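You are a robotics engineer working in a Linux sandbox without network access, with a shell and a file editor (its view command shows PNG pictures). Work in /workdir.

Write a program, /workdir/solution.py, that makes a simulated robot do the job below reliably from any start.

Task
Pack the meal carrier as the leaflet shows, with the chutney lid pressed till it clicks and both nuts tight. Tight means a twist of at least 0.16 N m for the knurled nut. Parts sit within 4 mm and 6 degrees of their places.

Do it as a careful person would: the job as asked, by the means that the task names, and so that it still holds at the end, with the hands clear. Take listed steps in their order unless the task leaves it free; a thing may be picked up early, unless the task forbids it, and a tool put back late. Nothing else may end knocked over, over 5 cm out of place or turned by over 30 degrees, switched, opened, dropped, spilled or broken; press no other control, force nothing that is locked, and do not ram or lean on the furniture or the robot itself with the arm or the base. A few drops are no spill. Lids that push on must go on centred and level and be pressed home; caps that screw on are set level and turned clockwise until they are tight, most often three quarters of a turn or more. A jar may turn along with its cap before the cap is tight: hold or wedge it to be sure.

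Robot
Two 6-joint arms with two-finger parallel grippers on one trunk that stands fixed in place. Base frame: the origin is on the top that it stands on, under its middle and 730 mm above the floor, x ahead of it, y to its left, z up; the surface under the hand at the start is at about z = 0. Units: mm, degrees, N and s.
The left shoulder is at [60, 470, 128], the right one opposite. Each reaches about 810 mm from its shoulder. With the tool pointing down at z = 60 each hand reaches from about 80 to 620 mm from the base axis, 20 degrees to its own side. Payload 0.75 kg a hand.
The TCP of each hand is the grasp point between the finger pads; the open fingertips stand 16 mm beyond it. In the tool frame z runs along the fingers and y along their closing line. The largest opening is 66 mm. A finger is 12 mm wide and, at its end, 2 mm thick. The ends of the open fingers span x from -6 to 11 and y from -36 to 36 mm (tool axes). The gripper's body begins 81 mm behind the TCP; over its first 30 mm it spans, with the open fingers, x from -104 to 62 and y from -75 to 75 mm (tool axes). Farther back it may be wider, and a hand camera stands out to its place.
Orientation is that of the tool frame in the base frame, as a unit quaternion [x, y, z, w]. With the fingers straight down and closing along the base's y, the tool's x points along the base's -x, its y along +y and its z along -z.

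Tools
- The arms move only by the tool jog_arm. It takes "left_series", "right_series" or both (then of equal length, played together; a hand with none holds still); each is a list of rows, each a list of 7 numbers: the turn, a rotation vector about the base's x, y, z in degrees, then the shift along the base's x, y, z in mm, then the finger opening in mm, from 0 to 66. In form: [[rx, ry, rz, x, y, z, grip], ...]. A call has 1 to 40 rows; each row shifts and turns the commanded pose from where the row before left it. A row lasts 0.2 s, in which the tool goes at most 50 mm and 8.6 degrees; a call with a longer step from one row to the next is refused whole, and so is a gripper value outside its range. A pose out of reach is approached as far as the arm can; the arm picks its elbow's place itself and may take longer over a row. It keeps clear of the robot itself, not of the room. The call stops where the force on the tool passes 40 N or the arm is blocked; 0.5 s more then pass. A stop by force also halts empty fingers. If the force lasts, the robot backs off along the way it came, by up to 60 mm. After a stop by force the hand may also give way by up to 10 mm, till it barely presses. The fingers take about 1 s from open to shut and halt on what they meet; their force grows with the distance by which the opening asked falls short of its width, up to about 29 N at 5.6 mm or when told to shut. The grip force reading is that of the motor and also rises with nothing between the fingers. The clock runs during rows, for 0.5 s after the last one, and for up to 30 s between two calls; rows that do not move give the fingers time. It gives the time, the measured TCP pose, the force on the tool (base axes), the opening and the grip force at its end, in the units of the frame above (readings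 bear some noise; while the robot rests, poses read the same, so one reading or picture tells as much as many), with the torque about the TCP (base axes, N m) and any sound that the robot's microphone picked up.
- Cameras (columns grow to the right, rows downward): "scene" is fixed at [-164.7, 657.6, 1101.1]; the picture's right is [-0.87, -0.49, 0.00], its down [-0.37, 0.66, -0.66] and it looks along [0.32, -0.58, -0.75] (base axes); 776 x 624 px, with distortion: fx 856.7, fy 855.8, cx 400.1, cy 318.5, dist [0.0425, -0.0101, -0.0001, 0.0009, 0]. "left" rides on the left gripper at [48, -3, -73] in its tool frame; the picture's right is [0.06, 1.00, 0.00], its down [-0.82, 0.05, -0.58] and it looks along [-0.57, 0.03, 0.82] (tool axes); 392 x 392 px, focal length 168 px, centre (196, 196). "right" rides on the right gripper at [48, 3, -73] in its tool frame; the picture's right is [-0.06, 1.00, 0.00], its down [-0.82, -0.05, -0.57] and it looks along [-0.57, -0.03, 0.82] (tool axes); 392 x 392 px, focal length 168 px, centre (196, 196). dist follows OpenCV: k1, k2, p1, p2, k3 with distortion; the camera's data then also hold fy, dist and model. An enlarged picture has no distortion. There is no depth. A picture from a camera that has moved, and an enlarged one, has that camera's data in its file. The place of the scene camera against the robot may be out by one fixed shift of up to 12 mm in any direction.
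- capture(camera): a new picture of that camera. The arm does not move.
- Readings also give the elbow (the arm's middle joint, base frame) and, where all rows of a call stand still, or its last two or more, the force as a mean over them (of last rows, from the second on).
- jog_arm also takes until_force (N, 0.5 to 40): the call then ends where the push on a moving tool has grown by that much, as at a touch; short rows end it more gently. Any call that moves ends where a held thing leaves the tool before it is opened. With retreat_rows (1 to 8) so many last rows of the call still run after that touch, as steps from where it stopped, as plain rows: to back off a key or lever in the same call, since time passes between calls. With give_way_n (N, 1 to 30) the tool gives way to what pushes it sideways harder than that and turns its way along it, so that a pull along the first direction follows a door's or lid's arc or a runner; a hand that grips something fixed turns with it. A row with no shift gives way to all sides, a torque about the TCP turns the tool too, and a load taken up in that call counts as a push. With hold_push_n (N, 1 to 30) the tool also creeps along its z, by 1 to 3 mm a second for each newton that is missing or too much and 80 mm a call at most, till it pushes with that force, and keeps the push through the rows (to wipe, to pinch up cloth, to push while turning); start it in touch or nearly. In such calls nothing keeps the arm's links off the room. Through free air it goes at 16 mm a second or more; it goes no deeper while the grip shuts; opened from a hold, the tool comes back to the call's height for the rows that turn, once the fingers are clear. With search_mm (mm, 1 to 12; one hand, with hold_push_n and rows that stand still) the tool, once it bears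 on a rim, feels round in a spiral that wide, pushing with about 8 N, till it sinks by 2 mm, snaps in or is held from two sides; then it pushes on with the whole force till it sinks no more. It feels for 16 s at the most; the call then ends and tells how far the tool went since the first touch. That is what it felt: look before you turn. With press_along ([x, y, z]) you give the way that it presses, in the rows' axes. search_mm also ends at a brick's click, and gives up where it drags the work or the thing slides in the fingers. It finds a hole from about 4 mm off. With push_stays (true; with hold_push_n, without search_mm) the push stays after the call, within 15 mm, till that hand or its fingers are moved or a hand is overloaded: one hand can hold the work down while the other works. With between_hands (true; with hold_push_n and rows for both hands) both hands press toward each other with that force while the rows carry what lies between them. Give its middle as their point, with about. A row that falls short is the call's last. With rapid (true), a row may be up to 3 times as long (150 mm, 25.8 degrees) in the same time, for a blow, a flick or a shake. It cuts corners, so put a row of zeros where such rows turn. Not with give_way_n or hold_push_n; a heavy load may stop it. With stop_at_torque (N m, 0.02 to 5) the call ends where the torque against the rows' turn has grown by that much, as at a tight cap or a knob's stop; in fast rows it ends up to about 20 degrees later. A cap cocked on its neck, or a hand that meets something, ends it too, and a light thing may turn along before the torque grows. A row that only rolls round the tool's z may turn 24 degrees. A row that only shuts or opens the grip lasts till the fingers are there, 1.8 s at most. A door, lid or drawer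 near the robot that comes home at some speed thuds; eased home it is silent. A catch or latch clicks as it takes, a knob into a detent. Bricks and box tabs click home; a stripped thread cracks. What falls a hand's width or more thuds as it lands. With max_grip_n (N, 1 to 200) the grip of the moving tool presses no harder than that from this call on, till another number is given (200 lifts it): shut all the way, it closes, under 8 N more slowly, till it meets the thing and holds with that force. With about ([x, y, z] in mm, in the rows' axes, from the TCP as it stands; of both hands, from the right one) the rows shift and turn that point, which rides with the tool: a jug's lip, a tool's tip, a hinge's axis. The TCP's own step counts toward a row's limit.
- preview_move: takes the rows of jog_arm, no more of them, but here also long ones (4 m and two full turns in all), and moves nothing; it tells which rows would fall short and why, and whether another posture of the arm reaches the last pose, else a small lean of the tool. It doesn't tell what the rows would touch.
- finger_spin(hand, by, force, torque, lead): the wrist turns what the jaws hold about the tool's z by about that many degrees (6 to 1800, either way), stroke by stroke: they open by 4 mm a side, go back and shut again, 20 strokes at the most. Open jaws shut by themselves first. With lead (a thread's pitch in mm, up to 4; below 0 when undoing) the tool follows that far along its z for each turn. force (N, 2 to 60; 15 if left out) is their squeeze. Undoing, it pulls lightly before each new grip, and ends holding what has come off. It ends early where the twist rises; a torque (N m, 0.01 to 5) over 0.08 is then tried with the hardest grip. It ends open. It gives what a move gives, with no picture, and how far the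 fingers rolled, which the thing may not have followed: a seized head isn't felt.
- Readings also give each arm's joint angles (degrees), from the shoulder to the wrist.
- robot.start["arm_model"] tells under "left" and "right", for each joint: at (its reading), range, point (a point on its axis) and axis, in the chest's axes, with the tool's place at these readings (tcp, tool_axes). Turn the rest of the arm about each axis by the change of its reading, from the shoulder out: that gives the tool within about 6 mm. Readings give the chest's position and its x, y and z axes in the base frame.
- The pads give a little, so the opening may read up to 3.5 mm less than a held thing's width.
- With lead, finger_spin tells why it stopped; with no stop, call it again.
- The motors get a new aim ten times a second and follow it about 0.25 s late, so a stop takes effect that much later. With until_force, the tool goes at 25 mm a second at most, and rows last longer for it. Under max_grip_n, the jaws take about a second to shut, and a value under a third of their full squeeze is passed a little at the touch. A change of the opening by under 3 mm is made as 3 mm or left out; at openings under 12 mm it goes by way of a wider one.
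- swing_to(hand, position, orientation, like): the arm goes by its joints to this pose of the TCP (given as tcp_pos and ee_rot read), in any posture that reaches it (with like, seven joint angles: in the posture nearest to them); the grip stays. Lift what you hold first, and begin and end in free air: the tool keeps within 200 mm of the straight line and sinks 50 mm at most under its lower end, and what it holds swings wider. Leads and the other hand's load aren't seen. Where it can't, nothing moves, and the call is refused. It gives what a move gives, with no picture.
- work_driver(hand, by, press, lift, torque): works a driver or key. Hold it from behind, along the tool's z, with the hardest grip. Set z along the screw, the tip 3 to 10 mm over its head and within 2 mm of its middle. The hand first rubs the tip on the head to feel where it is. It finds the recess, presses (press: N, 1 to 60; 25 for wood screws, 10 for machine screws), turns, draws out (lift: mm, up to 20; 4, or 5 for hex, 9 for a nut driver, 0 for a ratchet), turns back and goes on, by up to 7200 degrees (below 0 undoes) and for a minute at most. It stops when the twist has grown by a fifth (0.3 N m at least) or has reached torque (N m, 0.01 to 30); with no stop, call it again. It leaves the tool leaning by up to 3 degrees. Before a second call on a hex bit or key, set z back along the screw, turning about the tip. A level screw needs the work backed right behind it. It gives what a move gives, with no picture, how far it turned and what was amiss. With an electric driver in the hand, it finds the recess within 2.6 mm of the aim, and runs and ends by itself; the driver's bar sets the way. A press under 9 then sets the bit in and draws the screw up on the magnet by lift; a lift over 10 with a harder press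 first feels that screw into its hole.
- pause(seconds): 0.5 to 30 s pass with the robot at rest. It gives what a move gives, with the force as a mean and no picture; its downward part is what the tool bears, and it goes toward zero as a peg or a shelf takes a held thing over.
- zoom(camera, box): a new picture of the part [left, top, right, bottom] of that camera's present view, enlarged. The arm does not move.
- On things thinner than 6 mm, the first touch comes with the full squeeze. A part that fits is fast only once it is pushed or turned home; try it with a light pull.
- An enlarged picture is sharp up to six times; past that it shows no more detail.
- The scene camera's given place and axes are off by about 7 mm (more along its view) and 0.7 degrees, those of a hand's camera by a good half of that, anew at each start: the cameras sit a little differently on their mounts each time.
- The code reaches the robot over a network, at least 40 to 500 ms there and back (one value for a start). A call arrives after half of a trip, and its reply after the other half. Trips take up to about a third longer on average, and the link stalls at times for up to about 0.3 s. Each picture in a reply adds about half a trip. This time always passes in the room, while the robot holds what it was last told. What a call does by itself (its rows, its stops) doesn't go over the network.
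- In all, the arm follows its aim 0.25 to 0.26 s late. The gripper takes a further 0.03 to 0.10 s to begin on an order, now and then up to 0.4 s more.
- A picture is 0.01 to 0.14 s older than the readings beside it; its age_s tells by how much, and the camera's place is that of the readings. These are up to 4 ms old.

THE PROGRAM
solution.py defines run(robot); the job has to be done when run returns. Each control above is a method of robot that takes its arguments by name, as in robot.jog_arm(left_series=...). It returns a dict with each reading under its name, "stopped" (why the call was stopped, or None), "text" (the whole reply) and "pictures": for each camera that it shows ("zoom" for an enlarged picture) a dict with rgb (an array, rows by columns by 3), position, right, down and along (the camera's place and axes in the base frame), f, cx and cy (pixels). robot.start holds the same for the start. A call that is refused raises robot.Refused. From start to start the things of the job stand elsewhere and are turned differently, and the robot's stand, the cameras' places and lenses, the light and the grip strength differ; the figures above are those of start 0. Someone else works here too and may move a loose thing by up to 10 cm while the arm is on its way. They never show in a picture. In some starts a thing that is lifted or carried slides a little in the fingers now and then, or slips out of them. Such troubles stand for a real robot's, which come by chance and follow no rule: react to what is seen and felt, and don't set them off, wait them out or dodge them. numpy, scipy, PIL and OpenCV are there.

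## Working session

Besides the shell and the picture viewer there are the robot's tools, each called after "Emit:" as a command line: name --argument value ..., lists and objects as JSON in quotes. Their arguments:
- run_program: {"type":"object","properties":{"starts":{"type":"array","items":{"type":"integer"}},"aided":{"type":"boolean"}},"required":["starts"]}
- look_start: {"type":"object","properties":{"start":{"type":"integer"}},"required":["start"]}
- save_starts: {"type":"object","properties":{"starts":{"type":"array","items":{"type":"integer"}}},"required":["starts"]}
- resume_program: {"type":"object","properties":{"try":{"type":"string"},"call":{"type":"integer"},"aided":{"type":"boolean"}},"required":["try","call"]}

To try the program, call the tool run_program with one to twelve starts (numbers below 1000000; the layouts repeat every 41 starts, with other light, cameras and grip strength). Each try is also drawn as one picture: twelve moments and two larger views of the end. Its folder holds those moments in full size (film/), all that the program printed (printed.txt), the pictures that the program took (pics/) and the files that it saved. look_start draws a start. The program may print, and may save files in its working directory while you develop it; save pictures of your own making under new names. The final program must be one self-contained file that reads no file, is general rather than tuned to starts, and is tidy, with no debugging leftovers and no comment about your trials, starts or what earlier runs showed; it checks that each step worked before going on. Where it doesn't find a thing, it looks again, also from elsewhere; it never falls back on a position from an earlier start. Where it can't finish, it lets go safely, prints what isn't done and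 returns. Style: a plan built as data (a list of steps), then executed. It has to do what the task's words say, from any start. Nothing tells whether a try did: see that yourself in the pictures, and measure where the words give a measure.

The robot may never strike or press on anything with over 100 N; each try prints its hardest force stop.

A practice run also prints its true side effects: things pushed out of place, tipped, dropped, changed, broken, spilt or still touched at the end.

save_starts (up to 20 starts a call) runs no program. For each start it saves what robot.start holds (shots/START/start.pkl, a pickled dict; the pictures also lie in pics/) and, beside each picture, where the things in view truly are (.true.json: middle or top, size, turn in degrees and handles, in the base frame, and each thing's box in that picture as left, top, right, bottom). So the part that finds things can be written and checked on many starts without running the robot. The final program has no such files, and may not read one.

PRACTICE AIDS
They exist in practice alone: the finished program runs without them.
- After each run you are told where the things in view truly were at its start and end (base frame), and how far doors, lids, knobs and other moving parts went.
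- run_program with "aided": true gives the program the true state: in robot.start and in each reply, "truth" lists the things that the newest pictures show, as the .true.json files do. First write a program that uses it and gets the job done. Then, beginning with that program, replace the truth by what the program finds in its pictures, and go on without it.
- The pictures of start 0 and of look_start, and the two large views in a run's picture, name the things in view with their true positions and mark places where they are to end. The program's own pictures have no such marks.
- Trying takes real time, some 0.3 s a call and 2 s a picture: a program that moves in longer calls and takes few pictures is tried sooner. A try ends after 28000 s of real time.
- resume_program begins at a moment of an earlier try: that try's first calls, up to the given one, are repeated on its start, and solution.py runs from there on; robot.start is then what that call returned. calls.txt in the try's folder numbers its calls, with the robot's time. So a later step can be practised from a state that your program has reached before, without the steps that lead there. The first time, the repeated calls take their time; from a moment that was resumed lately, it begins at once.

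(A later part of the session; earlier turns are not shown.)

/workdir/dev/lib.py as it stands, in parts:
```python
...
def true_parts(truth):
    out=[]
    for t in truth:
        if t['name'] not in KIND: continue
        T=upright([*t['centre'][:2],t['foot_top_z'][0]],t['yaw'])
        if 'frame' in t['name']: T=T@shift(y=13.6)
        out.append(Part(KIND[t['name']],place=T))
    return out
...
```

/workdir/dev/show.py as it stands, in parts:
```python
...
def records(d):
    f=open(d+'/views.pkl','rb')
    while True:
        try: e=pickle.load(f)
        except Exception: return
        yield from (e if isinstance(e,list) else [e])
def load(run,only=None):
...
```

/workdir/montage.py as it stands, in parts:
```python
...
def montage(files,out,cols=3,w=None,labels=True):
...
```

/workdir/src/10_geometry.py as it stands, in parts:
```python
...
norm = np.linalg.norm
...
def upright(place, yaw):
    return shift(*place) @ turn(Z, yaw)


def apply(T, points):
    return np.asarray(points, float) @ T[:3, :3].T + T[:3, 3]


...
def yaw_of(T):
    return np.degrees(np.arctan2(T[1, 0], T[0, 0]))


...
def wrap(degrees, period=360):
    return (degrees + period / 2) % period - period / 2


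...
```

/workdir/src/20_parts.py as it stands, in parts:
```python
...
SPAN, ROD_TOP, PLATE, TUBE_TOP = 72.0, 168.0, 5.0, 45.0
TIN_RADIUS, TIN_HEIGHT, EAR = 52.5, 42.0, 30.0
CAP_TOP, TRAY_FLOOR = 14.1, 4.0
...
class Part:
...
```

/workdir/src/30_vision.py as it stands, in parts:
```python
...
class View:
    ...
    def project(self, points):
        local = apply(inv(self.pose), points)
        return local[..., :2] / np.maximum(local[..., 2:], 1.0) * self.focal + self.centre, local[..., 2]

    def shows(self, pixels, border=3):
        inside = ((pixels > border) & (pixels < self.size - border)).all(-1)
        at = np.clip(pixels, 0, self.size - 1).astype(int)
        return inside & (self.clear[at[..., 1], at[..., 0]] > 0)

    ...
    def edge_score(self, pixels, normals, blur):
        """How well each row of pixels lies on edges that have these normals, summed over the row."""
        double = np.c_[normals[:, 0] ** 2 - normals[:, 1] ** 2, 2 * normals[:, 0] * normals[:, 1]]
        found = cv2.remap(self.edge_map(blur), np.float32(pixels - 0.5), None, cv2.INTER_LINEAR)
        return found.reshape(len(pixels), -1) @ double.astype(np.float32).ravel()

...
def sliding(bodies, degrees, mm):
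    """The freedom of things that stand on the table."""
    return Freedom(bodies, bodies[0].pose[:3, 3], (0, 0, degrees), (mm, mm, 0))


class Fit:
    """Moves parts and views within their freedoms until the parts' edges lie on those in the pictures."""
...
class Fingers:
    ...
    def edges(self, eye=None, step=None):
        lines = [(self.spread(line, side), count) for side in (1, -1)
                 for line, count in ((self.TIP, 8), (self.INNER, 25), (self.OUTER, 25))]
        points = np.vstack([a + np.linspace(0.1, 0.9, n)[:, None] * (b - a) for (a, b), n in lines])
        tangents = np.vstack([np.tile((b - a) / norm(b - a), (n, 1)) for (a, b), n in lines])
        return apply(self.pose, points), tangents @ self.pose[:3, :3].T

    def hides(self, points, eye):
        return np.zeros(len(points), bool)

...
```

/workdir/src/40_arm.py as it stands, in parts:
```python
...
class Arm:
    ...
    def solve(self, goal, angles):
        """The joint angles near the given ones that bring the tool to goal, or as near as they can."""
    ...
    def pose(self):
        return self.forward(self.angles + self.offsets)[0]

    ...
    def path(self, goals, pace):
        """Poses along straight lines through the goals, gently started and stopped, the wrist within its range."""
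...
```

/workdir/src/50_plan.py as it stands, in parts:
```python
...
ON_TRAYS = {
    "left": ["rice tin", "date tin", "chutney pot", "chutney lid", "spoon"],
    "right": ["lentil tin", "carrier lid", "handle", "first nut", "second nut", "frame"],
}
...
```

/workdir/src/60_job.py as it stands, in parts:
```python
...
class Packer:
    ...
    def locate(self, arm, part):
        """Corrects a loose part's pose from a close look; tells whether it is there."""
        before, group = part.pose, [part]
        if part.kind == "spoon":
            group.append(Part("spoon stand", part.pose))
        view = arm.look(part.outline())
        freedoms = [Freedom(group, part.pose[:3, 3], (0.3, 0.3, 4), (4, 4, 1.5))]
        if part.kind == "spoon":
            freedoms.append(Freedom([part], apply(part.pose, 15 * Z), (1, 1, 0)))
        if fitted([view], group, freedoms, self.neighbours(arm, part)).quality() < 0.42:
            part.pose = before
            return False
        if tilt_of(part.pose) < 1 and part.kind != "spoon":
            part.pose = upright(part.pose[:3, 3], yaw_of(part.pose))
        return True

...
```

```bash
cd /workdir && cat dev/exp.py dev/aid.py dev/hooks.py dev/show.py dev/lib.py dev/resume.py dev/lg.sh build.sh; ls runs
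```

```text
def screw_on(self,arm,step):
    part, goal = self.line_up(arm, step)
    self.lower(arm, part, goal, (step.entry + 1, step.entry - 4), 5)
    arm.move(goal(step.entry - 11), pace=5)
    seen=self.watch(arm, part)
    self.held=None
    grip=HANDLING['nut'].grips[0]
    yaw0=yaw_of(part.pose)
    def angle(): return -wrap(yaw_of(arm.pose@inv(grip))-yaw0)
    def back():
        arm.opening=36;arm.roll(-60-angle(),max_grip_n=200)
    def stroke(pace,force,torque):
        arm.opening=0;return arm.roll(60-angle(),pace,max_grip_n=force,stop_at_torque=torque)
    stroke(23,12,0.15)
    stopped=None
    for group in range(12):
        back()
        seen=self.watch(arm,part)
        left=seen.pose[2,3]-step.seat[2]
        arm.go(upright(part.pose[:3,3]-0.5*Z,yaw0+60)@grip,pace=5,within=0.7)
        n=int(np.clip((left-1.2)/0.45,0,6))
        log('group',group,'left',left,n)
        if n==0: break
        for i in range(n):
            if i: back()
            stopped=stroke(23,12,0.15)
            if stopped: break
        if stopped: break
    for i in range(8):
        if stopped: break
        if i: back()
        stopped=stroke(6,12,0.08)
    back();self.watch(arm,part)
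    arm.go(upright(part.pose[:3,3]-0.5*Z,yaw0+60)@grip,pace=5,within=0.7)
    log('free',arm.reply['right_ft_torque'])
    arm.grip(0,200)
    top=0.28 if 'first' in step.part else 0.9
    t0=arm.reply['right_ft_torque'][2]
    for i in range(40):
        arm.jog([np.r_[arm.command.apply(Z)*1.5,0,0,0]]+[np.zeros(6)]*2) if i<12 or 'first' in step.part else arm.roll(4,3)
        log('tq',i,'angle %.1f'%angle(),arm.reply['right_ft_torque'],arm.reply['right_force'],arm.width)
        if abs(arm.reply['right_ft_torque'][2]-t0)>top or angle()>55: break
        if i%8==7: self.watch(arm,part)
    self.watch(arm,part)
    arm.grip(36)
    self.accept(arm,step)
Packer.screw_on=screw_on

def detect(view,part,others):
    c=[t for t in true_parts(view.truth) if t.kind==part.kind and not any(o.kind==t.kind and norm(o.pose[:2,3]-t.pose[:2,3])<25 for o in others)]
    if not c: return False
    part.pose=(c[0] if part.pose is None else min(c,key=lambda t:norm(t.pose[:3,3]-part.pose[:3,3]))).pose
    if part.kind!='spoon':
        q=fitted([view],[part],[sliding([part],4,9)],others).quality()
    else:
        d=[o for o in others if o.kind=='date tin'];t=[o for o in true_parts(view.truth) if o.kind=='date tin'];q=1
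        if d and t: part.pose=shift(*(d[0].pose[:2,3]-t[0].pose[:2,3]))@part.pose
    log('detect',part.name,round(q,2),p6(part.pose));return q>0.3

# ======== development hooks (not part of the final program)
import pickle, time, traceback, base64
import ctypes,resource
cv2.setNumThreads(1);_T0=time.time()
    for _n in ('scipy_openblas_set_num_threads','scipy_openblas_set_num_threads64_'):
        try: getattr(ctypes.CDLL(_l),_n)(1)
        except Exception: pass
np.set_printoptions(precision=1,suppress=True,linewidth=220)
_LOG=open('log.txt','w');_REC=[];_SPY=[None]
KIND={'meal carrier frame':'frame','rice meal tin':'rice tin','lentil meal tin':'lentil tin','date meal tin':'date tin','meal carrier lid':'carrier lid','carrying handle':'handle','chutney pot':'chutney pot','chutney lid':'chutney lid','knurled nut':'nut','carrier spoon':'spoon'}
def log(*a): print(*a,file=_LOG,flush=True)
def d6(d): return 'rot %s mm %s'%(np.degrees(d[:3]).round(1),d[3:].round(1))
def p6(T): return '%s tilt %s yaw %.1f'%(T[:3,3].round(1),np.degrees(T[:2,2]).round(1),yaw_of(T))
class Spy:
    def __init__(s,r,n=0): s._r=r;s.start=r.start;s.Refused=r.Refused;s.n=n;s.pics=0;s.truth=r.start.get('truth')
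    def __getattr__(s,name):
        f=getattr(s._r,name)
        def call(**k):
            try: r=f(**k)
            except s.Refused as e: log(' REFUSED',name,e);raise
            s.n+=1
            if r.get('truth') is not None and r.get('pictures'): s.truth=r['truth']
            extra=[l for l in r['text'].split('\n') if l and not l.startswith(('left_','right_','chest','clock','left joints allow','right joints allow'))]
            if name in('zoom','capture'):
                s.pics+=1;log(' #%d %s'%(s.n,name),*k.values(),[l for l in extra if 'heard' in l] or '')
            else:
                h='left' if 'left_series' in k or k.get('hand')=='left' else 'right'
                o={a:b for a,b in k.items() if 'series' not in a}
                if h+'_tcp_pos' in r: log(' #%d t=%.0f %s %s'%(s.n,r['clock'],name[:3],h[0]),len(k.get(h+'_series',[])),o or '',r[h+'_tcp_pos'],'F',r[h+'_force'],'w',r[h+'_gripper_width'],r[h+'_grasp_force'],'STOP '+r['stopped'] if r['stopped'] else '',extra or '',r[h+'_ft_torque'] if o else '')
            return r
        return call
def _wrap(cls,name):
    def deco(fn):
        old=getattr(cls,name);setattr(cls,name,lambda self,*a,**k: fn(old,self,*a,**k))
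    return deco
@_wrap(Arm,'look')
def _(old,self,*a,**k):
    v=old(self,*a,**k);v.n=self.robot.n;v.side=self.side;v.truth=self.robot.truth;v.tool=self.pose;v.width=self.width;v.first=v.pose
    v.rec=dict(n=v.n,side=v.side,png=cv2.imencode('.png',v.rgb)[1],f=v.focal,cx=v.centre[0],cy=v.centre[1],pose=v.pose,first=v.pose,angles=v.angles,truth=v.truth,tool=v.tool,width=v.width,clear=np.packbits(v.clear),fit=[])
    _REC.append(v.rec)
    if len(_REC)>5: pickle.dump(_REC.pop(0),_VF);_VF.flush()
    return v
_VF=open('views.pkl','wb')
_FITS=[]
@_wrap(Fit,'refine')
def _(old,self,*a,**k):
    old(self,*a,**k);return self
@_wrap(Fit,'place')
def _(old,self,*a,**k):
    old(self,*a,**k)
    for v in self.views:
        if hasattr(v,'rec'): v.rec.update(fit=[(p.name,p.kind,p.pose,0,0) for p in self.screens if isinstance(p,Part)],pose=v.pose)
_fitted=fitted
def fitted(*a,**k):
    f=_fitted(*a,**k);_FITS[:]=[_q(f)];return f
def _q(f): return ' '.join('%s:%s=%.2f/%d'%(k[0].side[0],k[1].name.replace(' ','')[:9],q,f.count[k]) for k,q in f.support.items())
@_wrap(Packer,'locate')
def _(old,self,arm,part,*a):
    b=part.pose;r=old(self,arm,part,*a);log('locate',part.name,r,_FITS[-1],d6(difference(part.pose,b)),'at',p6(part.pose));return r
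_measure=measure
def measure(a,b,stack,part,pads=None):
    f=_measure(a,b,stack,part,pads);log('watch',part.name,p6(part.pose),'|',_q(f))
    T={t.kind:t for t in true_parts(b.truth)}
    if 'frame' in T:
        for t in true_parts(b.truth):
            if t.kind==part.kind and norm((inv(T['frame'].pose)@t.pose)[:2,3]-part.pose[:2,3])<60: log('      truth',(inv(T['frame'].pose)@t.pose)[:3,3].round(1),'tilt',t.tilt,'yaw',wrap(yaw_of(t.pose)-yaw_of(T['frame'].pose)))
    return f
@_wrap(Packer,'watch')
def _(old,self,arm,part,*a,**k):
    c={s:x.carrier for s,x in self.arms.items()};h=arm.hold;f=old(self,arm,part,*a,**k)
    log('     ',*['%s %s'%(s[0],d6(difference(x.carrier@shift(z=100),c[s]@shift(z=100)))) for s,x in self.arms.items()],'slip '+d6(difference(arm.pose@arm.hold,arm.pose@h)) if self.held else '')
    return f
@_wrap(Packer,'recover')
def _(old,self,*a,**k):
    log('RECOVER')
    try: return old(self,*a,**k)
    except Exception as e: log('TROUBLE in recover',repr(e));raise
def dump():
    for e in _REC: pickle.dump(e,_VF)
    _VF.close()
def true_parts(truth):
    out=[]
    for t in truth or []:
        if t['name'] not in KIND: continue
        T=upright([*t['centre'][:2],t['foot_top_z'][0]],t['yaw'])
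        if 'frame' in t['name']: T=T@shift(y=13.6)
        out.append(Part(KIND[t['name']],T));out[-1].tilt=t.get('tilt')
    return out
_STATES={}
def _save(pk,i):
    P=lambda d:{n:dict(p.__dict__,shapes=None) for n,p in d.items()}
    st=dict(i=i,n=pk.robot.n,arms={s:{k:v for k,v in a.__dict__.items() if k not in('robot','reply')} for s,a in pk.arms.items()},loose={s:P(d) for s,d in pk.loose.items()},packed=P(pk.packed),held=pk.held and pk.held.name,
        rest={k:v for k,v in pk.__dict__.items() if k not in('robot','arms','loose','packed','held')})
    _STATES[i]=st;pickle.dump(_STATES,open('states.pkl','wb'))
def _restore(st,robot):
    def P(d):
        out={}
        for n,e in d.items(): out[n]=Part(n);out[n].__dict__.update({k:v for k,v in e.items() if k!='shapes'})
        return out
    pk=Packer.__new__(Packer);pk.robot=robot;pk.arms={};pk.__dict__.update(st['rest'])
    for s,d in st['arms'].items(): a=pk.arms[s]=Arm.__new__(Arm);a.command=Rotation.from_matrix(DOWN[:3,:3]);a.__dict__.update(d);a.robot=robot
    pk.loose={s:P(d) for s,d in st['loose'].items()};pk.packed=P(st['packed']);pk.held=None
    for d in pk.loose.values(): pk.held=d.get(st['held'],pk.held)
    return pk
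_PLAN=list(PLAN)
for _name in {s.action.replace(' ','_') for s in PLAN}:
    @_wrap(Packer,_name)
    def _(old,self,arm,step,*a,**k):
        i=_PLAN.index(step)
        if i not in _STATES: _save(self,i)
        log('=== STEP',i,step.action,step.part,'from call',self.robot.n,'cpu %.0f wall %.0f rss %d'%(time.process_time(),time.time()-_T0,resource.getrusage(0).ru_maxrss/1024))
        try: return old(self,arm,step,*a,**k)
        except Exception as e: log('TROUBLE',repr(e));raise
_run=run
def run(robot):
    global Packer
    st=pickle.loads(base64.b64decode(RESUME)) if 'RESUME' in globals() else None
    spy=_SPY[0]=Spy(robot,st['n'] if st else 0);t=time.process_time()
    if st:
        pk=_restore(st,spy);Packer.__new__=lambda cls,*a:pk;Packer.__init__=lambda *a:None;PLAN[:]=_PLAN[st['i']:]
    if 'UNTIL' in globals(): PLAN[:]=[s for s in PLAN if _PLAN.index(s)<=UNTIL]
    try: _run(spy)
    except Exception: log(traceback.format_exc());print(traceback.format_exc()[-500:])
    finally: dump();print('calls',spy.n,'pics',spy.pics,'cpu %.0f'%(time.process_time()-t))
import sys;sys.path.insert(0,'/workdir/dev')
from lib import *
def records(d):
    f=open(d+'/views.pkl','rb')
    while True:
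        try: e=pickle.load(f)
        except Exception: return
        yield from (e if isinstance(e,list) else [e])
def load(run,only=None):
    d=glob.glob(f'/workdir/runs/{run}*')[0] if not os.path.exists(run) else run
    out={}
    for e in records(d):
        if only is not None and e['n'] not in only: continue
        v=View(dict(rgb=cv2.imdecode(e['png'],-1),f=e['f'],cx=e['cx'],cy=e['cy']),e['pose'],e['angles'])
        v.clear=np.unpackbits(e['clear'])[:v.clear.size].reshape(v.clear.shape)
        v.e=e;v.parts=[Part(n if n in SHAPES or n.endswith(' nut') else k,T) for n,k,T,_,_ in e['fit']];out[e['n']]=v
    return out
if __name__=='__main__':
    V=load(sys.argv[1],[int(a.rstrip('r')) for a in sys.argv[4:]]);cols=int(sys.argv[2]);scale=float(sys.argv[3]);ims=[]
    for a in sys.argv[4:]:
        raw=a.endswith('r');v=V[int(a.rstrip('r'))]
        im=overlay(v,[] if raw else v.parts,scale);cv2.putText(im,a+v.e['side'][0],(4,16),0,.55,(255,0,255),2);ims.append(im)
    montage(ims,'/tmp/m.png',cols)
import glob,sys,pickle,os
_root='/workdir'
sys.path.insert(0,_root)
for _f in sorted(glob.glob(_root+'/src/*.py')): exec(compile(open(_f).read(),_f,'exec'))
from montage import montage
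np.set_printoptions(precision=2,suppress=True,linewidth=200)
KIND={'meal carrier frame':'frame','rice meal tin':'rice tin','lentil meal tin':'lentil tin','date meal tin':'date tin','meal carrier lid':'carrier lid','carrying handle':'handle','chutney pot':'chutney pot','chutney lid':'chutney lid','knurled nut':'nut','carrier spoon':'spoon'}
def true_parts(truth):
    out=[]
    for t in truth:
        if t['name'] not in KIND: continue
        T=upright([*t['centre'][:2],t['foot_top_z'][0]],t['yaw'])
        if 'frame' in t['name']: T=T@shift(y=13.6)
        out.append(Part(KIND[t['name']],place=T))
    return out
def overlay(view,parts,scale=1.5,screens=(),col=(0,255,0)):
    im=cv2.resize(view.rgb,None,fx=scale,fy=scale,interpolation=cv2.INTER_CUBIC)
    if not parts: return im
    f=Fit([view],parts,[Freedom([view],view.eye,1,1)],screens)
    for _,_,px,_,_ in f.samples(4):
        for u in px: cv2.circle(im,(int((u[0]*scale-.5)*16),int((u[1]*scale-.5)*16)),9,col,-1,cv2.LINE_AA,4)
    return im
def tool_read(r,h): return pose(Rotation.from_quat(r[h+'_ee_rot']).as_matrix(),r[h+'_tcp_pos'])
def plot(Y,title='',w=450,h=300):
    Y=np.array(Y,float).reshape(len(Y),-1);im=np.full((h,w,3),255,np.uint8);lo,hi=Y.min(),Y.max();hi+=1e-9
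    fy=lambda y:int(h-12-(y-lo)/(hi-lo)*(h-36));st=10**np.floor(np.log10((hi-lo)/2));st*=2 if (hi-lo)/st>10 else 1
    for g in np.arange(np.ceil(lo/st),hi/st)*st: cv2.line(im,(0,fy(g)),(w,fy(g)),(215,215,215));cv2.putText(im,'%.3g'%g,(0,fy(g)),0,.35,(0,0,0))
    for y,c in zip(Y.T,[(0,0,220),(230,120,0),(0,160,0),(220,0,0),(150,0,200),(100,100,100)]):
        P=np.array([(int(30+i*(w-40)/max(1,len(y)-1)),fy(v)) for i,v in enumerate(y)]);cv2.polylines(im,[P],False,c,1,cv2.LINE_AA)
        for p in P: cv2.circle(im,tuple(map(int,p)),2,c,-1)
    cv2.putText(im,title,(30,14),0,.45,(0,0,0));return im
# resume.py RUN STEP [UNTIL] -> /tmp/resume.py
import sys,glob,pickle,base64
d=glob.glob(f'/workdir/runs/{sys.argv[1]}*')[0];st=pickle.load(open(d+'/states.pkl','rb'))[int(sys.argv[2])]
open('/tmp/resume.py','w').write('\nRESUME=%r\n'%base64.b64encode(pickle.dumps(st)).decode()+('UNTIL=%s\n'%sys.argv[3] if len(sys.argv)>3 else ''));print(d,'call',st['n'])
#!/bin/bash
# lg.sh RUN FROMSTEP TOSTEP [width] : compact log
awk -v a="$2" -v b="$3" '/^=== STEP/{s=$3} s>=a && s<=b' runs/$1*/log.txt | grep -v "zoom\|capture\|^      l rot" | sed -E 's/ +/ /g; s/\[ /[/g; s/ \]/]/g; s/(frame|ricetin|lentiltin|datetin|chutneypo|chutneyli|carrierli)=/\1=/g; s/ricetin/ri/g; s/lentiltin/le/g; s/datetin/da/g; s/carrierli/lid/g; s/chutneypo/pot/g; s/chutneyli/cap/g; s/frame=/fr=/g; s/handle=/ha=/g; s/=0\././g; s/ jog//; s/\.0([],])/\1/g' | cut -c1-${4:-230}
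#!/bin/bash
# build.sh final | build.sh dev [extra files]
cd /workdir
if [ "$1" = final ]; then cat src/*.py > solution.py; else shift; cat src/*.py "$@" dev/hooks.py > solution.py; fi
python -c "compile(open('solution.py').read(),'s','exec')"
002_start0
003_start0
004_start0
005_start13
005_start14
005_start18
006_start1
006_start2
007_start0
008_start0
008_start3
009_start3
010_start5
010_start6
011_start7
011_start8
012_start0
012_start1
013_start1
014_start0
014_start14
014_start2
014_start3
014_start4
014_start5
014_start6
014_start9
015_start0
015_start14
015_start2
015_start3
015_start6
016_start14
016_start2
016_start6
```

View /workdir/start0/pics/000_scene.png

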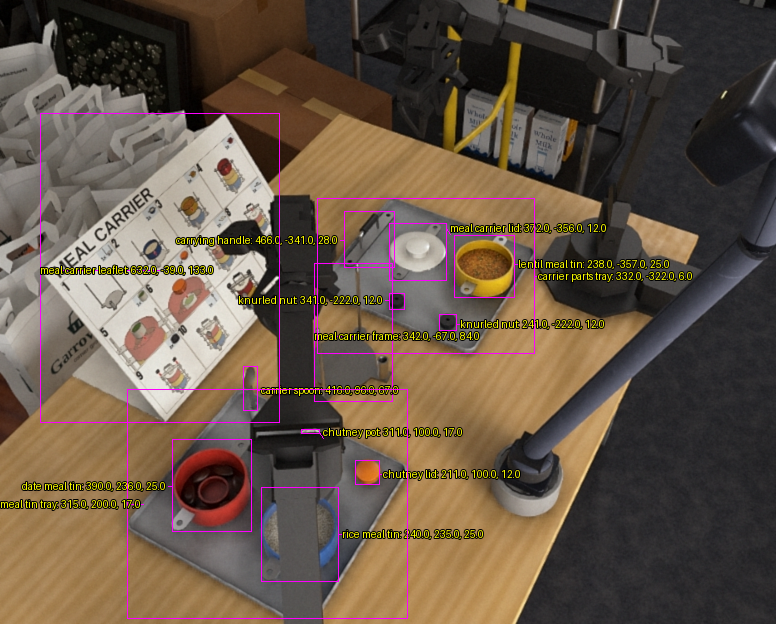

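```bash
cd /workdir && python - <<'E'
import sys;sys.path.insert(0,'dev')
from show import *
for r in ['015_start0','015_start14']:
    R=[e for e,_ in zip(records('runs/'+r),range(9))];print(r,[(e['n'],e['side']) for e in R])
ims=[]
for r in ['015_start0','015_start14']:
    for e,_ in zip(records('runs/'+r),range(8)):
        ims.append(cv2.imdecode(e['png'],-1))
montage(ims,'/tmp/m.png',4)
E
cat montage.py; ls shots; ls shots/1 shots/1/pics
```

```text
015_start0 [(2, 'left'), (4, 'left'), (6, 'left'), (9, 'left'), (11, 'right'), (13, 'right'), (15, 'right'), (18, 'right'), (21, 'right')]
015_start14 [(2, 'left'), (4, 'left'), (6, 'left'), (9, 'left'), (11, 'right'), (13, 'right'), (15, 'right'), (18, 'right'), (21, 'right')]
import sys
from PIL import Image, ImageDraw
def montage(files,out,cols=3,w=None,labels=True):
    ims=[Image.open(f).convert('RGB') if isinstance(f,str) else Image.fromarray(f) for f in files]
    if w: ims=[i.resize((w,int(i.height*w/i.width)),Image.LANCZOS) for i in ims]
    W=max(i.width for i in ims);H=max(i.height for i in ims)
    rows=(len(ims)+cols-1)//cols
    M=Image.new('RGB',(W*cols,H*rows))
    for k,i in enumerate(ims):
        M.paste(i,((k%cols)*W,(k//cols)*H))
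        if labels and isinstance(files[k],str): ImageDraw.Draw(M).text(((k%cols)*W+3,(k//cols)*H+3),'/'.join(files[k].split('/')[-3:]).replace('/pics',''),fill=(0,255,255))
    M.save(out)
if __name__=='__main__':
    montage(sys.argv[4:],sys.argv[1],int(sys.argv[2]),int(sys.argv[3]) or None)
0
1
10
11
12
13
14
15
16
17
18
19
2
3
4
5
6
7
8
9
shots/1:
pics
start.pkl

shots/1/pics:
000_left.json
000_left.png
000_left.true.json
000_right.json
000_right.png
000_right.true.json
000_scene.json
000_scene.png
000_scene.true.json
```

View /tmp/m.png

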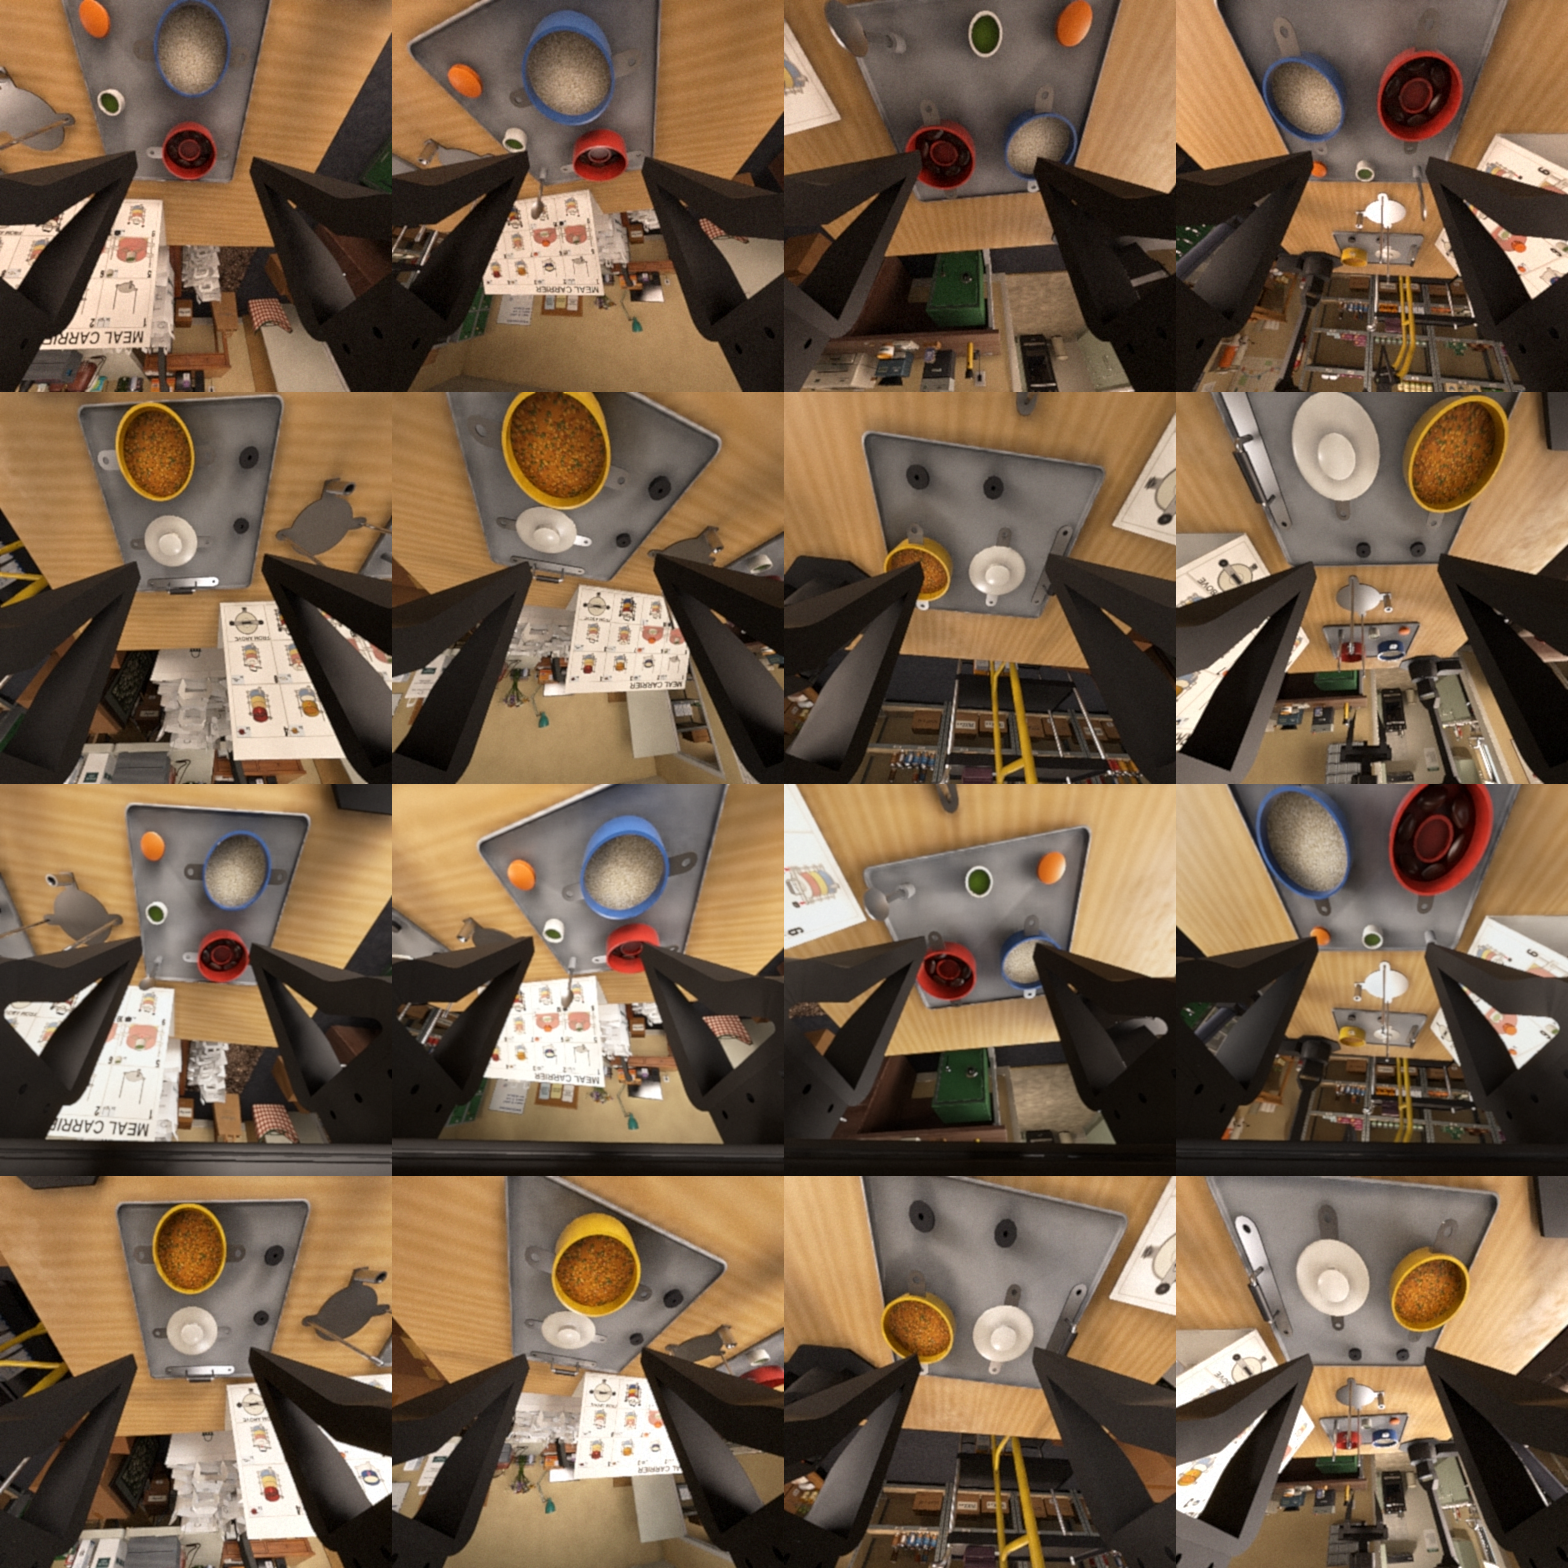

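```bash
cd /workdir && cat > /tmp/col.py <<'E'
import sys;sys.path.insert(0,'dev')
from show import *
P={'rice tin':[(50.7,42),(30,25)],'lentil tin':[(50.7,42),(30,25)],'date tin':[(50.7,42),(35,10)],'chutney pot':[(7,19),(17.2,26)],'chutney lid':[(10,14),(27,0)],'carrier lid':[(40,3),(70,0)],'nut':[(9,15),(25,0)],'frame':[(35,5),(100,0)],'handle':[(3,44),(25,0)]}
S={}
for r in ['015_start0','015_start14','015_start2','015_start3','015_start6','014_start9','012_start0','012_start1','014_start4','014_start5']:
    if not os.path.exists('runs/'+r+'/views.pkl'): print('no',r);continue
    ns=[e['n'] for e,_ in zip(records('runs/'+r),range(8))]
    for n,v in load('runs/'+r,ns).items():
        if 'parts' not in v.__dict__: continue
        for p in v.parts:
            for k,(rad,z) in enumerate(P.get(p.kind,[])):
                t=np.linspace(0,6.28,24);px,d=v.project(apply(p.pose,np.c_[rad*np.cos(t),rad*np.sin(t),z+0*t]));ok=v.shows(px)&(d>20)
                if ok.mean()<.7: continue
                c=np.median(v.rgb[px[ok,1].astype(int),px[ok,0].astype(int)],0)
                S.setdefault((p.kind,k),[]).append([*cv2.cvtColor(np.float32([[c/255]]),cv2.COLOR_RGB2HSV)[0,0]])
for k,a in S.items():
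    a=np.array(a);a[:,0]=(a[:,0]+90)%360-90;print(k,len(a),*[np.percentile(a[:,i],[0,10,50,90,100]).round(2) for i in range(3)])
E
python /tmp/col.py; python - <<'E'
import json,glob
for s in range(20):
    t=json.load(open(f'/workdir/shots/{s}/pics/000_scene.true.json'))
    t=t if isinstance(t,list) else t.get('things',t)
    print(s,' '.join('%s(%d,%d,%d)'%(x['name'].split()[0][:3]+x['name'].split()[-1][:3],*x['centre'][:2],x['yaw']) for x in t if any(k in x['name'] for k in('tin','handle','spoon','carrier lid','tray'))))
E
```

```text
no 014_start4
no 014_start5
('rice tin', 0) 31 [212.43 216.77 220.53 225.31 237.  ] [0.2  0.34 0.43 0.5  0.55] [0.39 0.42 0.53 0.63 0.68]
('rice tin', 1) 31 [25.71 28.39 33.75 67.5  76.55] [0.08 0.11 0.24 0.33 0.34] [0.45 0.52 0.6  0.69 0.73]
('date tin', 0) 28 [ 2.35  3.38  5.48  9.57 10.48] [0.31 0.51 0.64 0.71 0.72] [0.5  0.53 0.65 0.76 0.8 ]
('date tin', 1) 32 [ 1.49  6.53 10.2  13.68 24.37] [0.44 0.54 0.65 0.72 0.8 ] [0.12 0.14 0.18 0.33 0.77]
('chutney pot', 0) 32 [64.44 66.75 78.13 86.62 91.52] [0.39 0.48 0.64 0.71 0.73] [0.23 0.25 0.31 0.38 0.45]
('chutney pot', 1) 29 [ 24.66  26.36  36.82  73.58 169.66] [0.04 0.05 0.09 0.19 0.21] [0.59 0.69 0.81 0.91 0.93]
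('chutney lid', 0) 27 [22.41 23.18 26.67 29.81 30.88] [0.7  0.76 0.82 0.86 0.87] [0.67 0.71 0.86 0.96 0.99]
('chutney lid', 1) 28 [ -8.57   9.33  22.57 150.48 205.  ] [0.01 0.05 0.14 0.24 0.26] [0.32 0.36 0.45 0.5  0.53]
('lentil tin', 0) 27 [39.73 39.99 42.12 48.12 52.11] [0.6  0.62 0.71 0.74 0.76] [0.73 0.79 0.85 0.94 1.  ]
('lentil tin', 1) 27 [27.25 27.78 29.57 30.58 30.84] [0.77 0.78 0.82 0.85 0.86] [0.48 0.48 0.55 0.65 0.75]
('carrier lid', 0) 32 [27.27 28.74 34.64 49.24 60.  ] [0.02 0.05 0.17 0.2  0.21] [0.73 0.75 0.8  0.99 1.  ]
('carrier lid', 1) 29 [-6.67 20.57 30.   40.4  90.  ] [0.01 0.03 0.12 0.17 0.2 ] [0.44 0.45 0.5  0.62 0.67]
('handle', 0) 23 [ 11.43  18.4   28.57  37.3  270.  ] [0.02 0.1  0.25 0.44 0.5 ] [0.13 0.19 0.22 0.27 0.39]
('handle', 1) 23 [-60.   -13.6   26.67  39.8  257.14] [0.   0.01 0.11 0.17 0.19] [0.33 0.42 0.47 0.56 0.63]
('nut', 0) 64 [-60.   -30.    17.65  31.   270.  ] [0.01 0.03 0.12 0.21 0.23] [0.15 0.16 0.18 0.24 0.32]
('nut', 1) 64 [-60.     9.6   27.93  40.35 108.  ] [0.   0.01 0.11 0.17 0.2 ] [0.39 0.41 0.45 0.56 0.6 ]
('frame', 0) 8 [ 9.   13.5  29.08 34.48 38.57] [0.06 0.08 0.16 0.22 0.23] [0.39 0.44 0.55 0.62 0.64]
('frame', 1) 8 [31.44 31.76 33.4  34.44 35.45] [0.44 0.46 0.52 0.54 0.54] [0.68 0.68 0.71 0.87 0.91]
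0 rictin(240,235,-90) lentin(238,-357,-90) dattin(390,236,-90) mealid(372,-356,-90) carhan(466,-341,-90) carspo(416,96,-90) meatra(315,200,-90) cartra(332,-322,-90)
1 rictin(235,251,-90) lentin(237,-367,-95) dattin(385,250,-90) mealid(370,-380,-95) carhan(465,-373,-95) carspo(409,110,-90) meatra(310,215,-90) cartra(333,-341,-95)
2 rictin(248,254,-91) lentin(246,-359,-92) dattin(398,253,-91) mealid(380,-365,-92) carhan(475,-353,-92) carspo(422,112,-91) meatra(323,218,-91) cartra(342,-328,-92)
3 rictin(265,255,-90) lentin(240,-371,-92) dattin(415,255,-90) mealid(374,-375,-92) carhan(469,-364,-92) carspo(440,115,-90) meatra(340,220,-90) cartra(335,-339,-92)
4 rictin(256,250,-95) lentin(229,-375,-92) dattin(406,238,-95) mealid(363,-378,-92) carhan(458,-366,-92) carspo(419,96,-95) meatra(328,209,-95) cartra(324,-342,-92)
5 rictin(246,243,-90) lentin(236,-365,-91) dattin(396,242,-90) mealid(370,-368,-91) carhan(464,-354,-91) carspo(421,102,-90) cartra(331,-332,-91) meatra(321,207,-90)
6 rictin(243,245,-84) lentin(244,-370,-88) dattin(392,261,-84) mealid(378,-366,-88) carhan(471,-349,-88) carspo(432,124,-84) cartra(337,-332,-88) meatra(321,218,-84)
7 rictin(229,242,-81) lentin(240,-373,-90) dattin(378,266,-81) mealid(374,-374,-90) carhan(468,-359,-90) carspo(424,131,-81) cartra(334,-338,-90) meatra(309,219,-81)
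8 rictin(250,243,-90) lentin(244,-374,-91) dattin(400,242,-90) mealid(378,-376,-91) carhan(472,-362,-91) carspo(424,102,-90) meatra(324,208,-90) cartra(339,-340,-91)
9 rictin(268,296,-92) lentin(231,-302,-94) dattin(418,292,-92) mealid(364,-311,-94) carhan(459,-302,-94) carspo(438,151,-92) meatra(342,259,-92) cartra(327,-273,-94)
10 rictin(265,255,-90) lentin(232,-375,-91) dattin(415,255,-90) mealid(366,-376,-91) carhan(460,-363,-91) carspo(440,115,-90) cartra(327,-341,-91) meatra(340,220,-90)
11 rictin(260,234,-90) lentin(247,-374,-88) dattin(410,235,-90) mealid(381,-370,-88) carhan(475,-352,-88) carspo(435,95,-90) meatra(335,200,-90) cartra(340,-336,-88)
12 rictin(243,252,-91) lentin(247,-358,-95) dattin(393,249,-91) mealid(381,-370,-95) carhan(476,-364,-95) carspo(416,109,-91) cartra(344,-332,-95)
13 rictin(275,245,-93) lentin(239,-355,-93) dattin(425,238,-93) mealid(373,-362,-93) carhan(468,-352,-93) carspo(443,97,-93) meatra(348,207,-93) cartra(335,-325,-93)
14 rictin(257,289,-88) lentin(246,-304,-92) dattin(407,295,-88) mealid(380,-309,-92) carhan(474,-298,-92) carspo(437,156,-88) meatra(333,257,-88) cartra(341,-272,-92)
15 rictin(238,240,-81) lentin(235,-356,-95) dattin(386,263,-81) mealid(369,-367,-95) carhan(464,-359,-95) carspo(432,128,-81) meatra(317,217,-81) cartra(332,-329,-95)
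16 rictin(263,237,-88) lentin(230,-375,-91) dattin(413,242,-88) mealid(364,-377,-91) carhan(458,-364,-91) carspo(443,103,-88) meatra(340,205,-88) cartra(325,-342,-91)
17 rictin(239,240,-83) lentin(237,-374,-92) dattin(387,258,-83) mealid(371,-377,-92) carhan(466,-365,-92) carspo(429,122,-83) cartra(332,-341,-92) meatra(317,214,-83)
18 rictin(232,242,-81) lentin(248,-374,-88) dattin(381,265,-81) mealid(382,-369,-88) carhan(475,-349,-88) carspo(427,130,-81) meatra(312,219,-81) cartra(340,-335,-88)
19 rictin(253,233,-86) lentin(244,-374,-87) dattin(402,244,-86) mealid(378,-366,-87) carhan(471,-346,-87) carspo(437,106,-86) meatra(330,203,-86) cartra(336,-333,-87)
```

```bash
cd /workdir && cp -r src /tmp/src_bak2 && cat > src/35_detect.py <<'E'
# ---------------------------------------------------------------- finding a part anywhere on the table

COLOURS = {  # the lowest and the highest hue, saturation and value
    "blue": ((195, 0.15, 0.2), (260, 1, 1)),
    "yellow": ((37, 0.5, 0.5), (65, 1, 1)),
    "red": ((-20, 0.3, 0.3), (17, 1, 1)),
    "green": ((55, 0.3, 0.1), (130, 1, 0.7)),
    "orange": ((14, 0.62, 0.5), (36, 1, 1)),
    "white": ((-60, 0, 0.55), (300, 0.32, 1)),
    "grey": ((-60, 0, 0.15), (300, 0.38, 1)),
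    "black": ((-60, 0, 0), (300, 0.6, 0.35)),
}
MARKS = {  # a circle on the part (radius, height) and its colour, and the step in which to try turns of the part
    "frame": (35, PLATE, "grey", 12),
    "rice tin": (50.7, TIN_HEIGHT, "blue", 15),
    "lentil tin": (50.7, TIN_HEIGHT, "yellow", 15),
    "date tin": (50.7, TIN_HEIGHT, "red", 15),
    "chutney pot": (6, 19, "green", 360),
    "chutney lid": (10, CAP_TOP, "orange", 360),
    "carrier lid": (40, 3, "white", 15),
    "handle": (3, 44, "black", 10),
    "nut": (9, 15, "black", 360),
    "spoon": (14, 0, "grey", 30),
}


def with_stand(part):
    return [part, Part("spoon stand", part.pose)] if part.kind == "spoon" else [part]


def colour_share(views, kind, spots):
    """For each spot, how much of the part's mark would have the right colour if the part stood there."""
    radius, height, colour, _ = MARKS[kind]
    t = np.radians(np.arange(0, 360, 30))
    points = spots[:, None] + np.c_[radius * np.cos(t), radius * np.sin(t), height + 0 * t]
    hits, count = 0, 3
    for view in views:
        hsv = cv2.cvtColor(np.float32(view.rgb) / 255, cv2.COLOR_RGB2HSV)
        hsv[..., 0] = (hsv[..., 0] + 60) % 360 - 60
        matches = cv2.dilate(cv2.inRange(hsv, *COLOURS[colour]), np.ones((3, 3), np.uint8))
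        pixels, depth = view.project(points)
        shown = view.shows(pixels) & (depth > 15)
        found = cv2.remap(matches, np.float32(pixels - 0.5), None, cv2.INTER_NEAREST)
        hits, count = hits + (shown & (found > 0)).sum(1), count + shown.sum(1)
    return hits / count


def scan(views, part, shifts, mm):
    """How well the part's edges lie on those in the views, to within mm, at each of these shifts."""
    score, group = np.zeros(len(shifts)), with_stand(part)
    for view in views:
        points, tangents = (np.vstack(each) for each in zip(*[each.edges(view.eye, 1.5 * mm) for each in group]))
        shown = ~np.any([each.hides(points, view.eye) for each in group], axis=0)
        pixels, depth = view.project(points[shown])
        ahead = view.project(points[shown] + 0.01 * tangents[shown])[0] - pixels
        if depth.min() > 15:
            normals = ahead[:, ::-1] * [-1, 1] / np.maximum(norm(ahead, axis=1), 1e-9)[:, None]
            blur = int(np.clip(0.7 * mm * view.focal / np.median(depth) + 0.5, 1, 8))
            score += view.edge_score(view.project(points[shown] + shifts[:, None])[0], normals, blur)
    return score


def detect(views, part, others, sign):
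    """Searches one side of the table for a part that stands upright; where it finds it, sets its pose."""
    x, y = np.mgrid[90:530:4, -130:500:4].reshape(2, -1)
    spots = np.c_[x, sign * y, np.full(len(x), 0 if part.kind == "frame" else TRAY_FLOOR)]
    for other in others:
        spots = spots[norm(spots[:, :2] - other.pose[:2, 3], axis=1) > other.shapes[0].radius + 10]
    spots = spots[colour_share(views, part.kind, spots) > 0.4]
    trial, step, found = Part(part.name), MARKS[part.kind][3], []
    yaws = np.arange(-180, 180 if part.kind == "frame" else 0, step) + step / 2
    cells = np.unique(spots // 70, axis=0, return_inverse=True)[1].ravel()
    for cell in set(cells):
        here = spots[cells == cell]
        for yaw in yaws:
            trial.pose = upright(here.mean(0), yaw)
            score = scan(views, trial, here - here.mean(0), 3)
            found.append((score.max(), here[score.argmax()], yaw))
    found.sort(key=lambda entry: -entry[0])
    best, tried = 0.0, []
    for score, spot, yaw in found:
        if len(tried) < 3 and score > 0.6 * found[0][0] and all(norm(spot - old) > 12 for old in tried):
            tried.append(spot)
            trial.pose = upright(spot, yaw)
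            group = with_stand(trial)
            quality = Fit(views, group, [sliding(group, min(step / 2, 15), 3)], others).solve(1).quality()
            DBG.append((round(score), round(quality, 2), trial.pose[:2, 3].round(), round(yaw_of(trial.pose))))
            if quality > max(best + 0.05, 0.4):
                best, part.pose = quality, trial.pose
    return best > 0


DBG = []
E
cat > dev/det_test.py <<'E'
import sys,time;sys.path.insert(0,'/workdir/dev')
from show import *
import lib
for r in sys.argv[1:]:
    d=glob.glob(f'/workdir/runs/{r}')[0]
    ns=[e['n'] for e,_ in zip(records(d),range(8))];V=list(load(d,ns).values())
    for side,vs in (('left',V[:4]),('right',V[4:])):
        T=true_parts(vs[0].e['truth']);known=[]
        for v in vs: T+= [t for t in true_parts(v.e['truth']) if all(norm(t.pose[:3,3]-o.pose[:3,3])>5 for o in T)]
        for name in ON_TRAYS[side]:
            p=Part(name);DBG.clear();t=time.time();ok=detect(vs,p,known,1 if side=='left' else -1)
            if ok:
                known.append(p);b=min([x for x in T if x.kind==p.kind],key=lambda x:norm(x.pose[:3,3]-p.pose[:3,3]))
                print(r,name.ljust(12),'err',(p.pose[:2,3]-b.pose[:2,3]).round(),round(wrap(yaw_of(p.pose)-yaw_of(b.pose),360 if name in('frame','spoon') else 180)) if MARKS[p.kind][3]<100 else '','%.1fs'%(time.time()-t),*[f'{s}/{q}@{x[0]:.0f},{x[1]:.0f},{y}' for s,q,x,y in DBG])
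            else: print(r,name,'MISSED',DBG)
E
python dev/det_test.py 015_start0 015_start14
```

```text
015_start0 rice tin     err [5. 6.] -22 0.4s 425/0.51@245,241,-112
015_start0 date tin     err [6. 7.] 22 0.3s 587/0.6@396,243,-68
015_start0 chutney pot  err [6. 6.]  0.1s 179/0.73@317,106,0
015_start0 chutney lid  err [5. 6.]  0.2s 94/0.81@216,106,1
015_start0 spoon        err [6. 6.] 2 1.8s 86/0.6@422,102,-88
015_start0 lentil tin   err [1. 1.] 21 0.4s 500/0.68@239,-356,-69
015_start0 carrier lid  err [1. 1.] -20 1.8s 329/0.58@373,-355,-110
015_start0 handle       err [1. 1.] 0 6.0s 268/0.79@467,-340,-90 181/0.79@467,-340,-90
015_start0 first nut    err [1. 1.]  0.3s 95/0.85@242,-221,-1 83/0.87@342,-220,0
015_start0 second nut   err [1. 2.]  0.2s 83/0.87@342,-220,0
015_start0 frame        err [1. 3.] 0 24.5s 212/0.74@357,-63,-83
015_start14 rice tin     err [-0. -0.] 21 0.4s 407/0.58@257,289,-67
015_start14 date tin     err [ 1. -1.] 20 0.6s 526/0.64@408,294,-68
015_start14 chutney pot  err [-0. -2.]  0.1s 190/0.71@332,155,1
015_start14 chutney lid  err [-1. -1.]  0.1s 110/0.86@231,152,0
015_start14 spoon        err [ 1. -2.] 8 2.5s 109/0.65@438,154,-80 72/0.45@355,70,-88
015_start14 lentil tin   err [0. 0.] 0 0.3s 495/0.77@246,-304,-92
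015_start14 carrier lid  err [0. 1.] 0 3.6s 332/0.85@380,-308,-92
015_start14 handle       err [1. 0.] -1 4.1s 309/0.74@475,-298,-93
015_start14 first nut    err [1. 1.]  0.2s 78/0.83@356,-172,0 71/0.8@256,-168,0
015_start14 second nut   err [1. 1.]  0.2s 71/0.8@256,-168,0
015_start14 frame        err [1. 1.] 0 23.8s 192/0.71@364,1,-84 186/0.7@364,0,-84 122/0.21@522,-302,78
```

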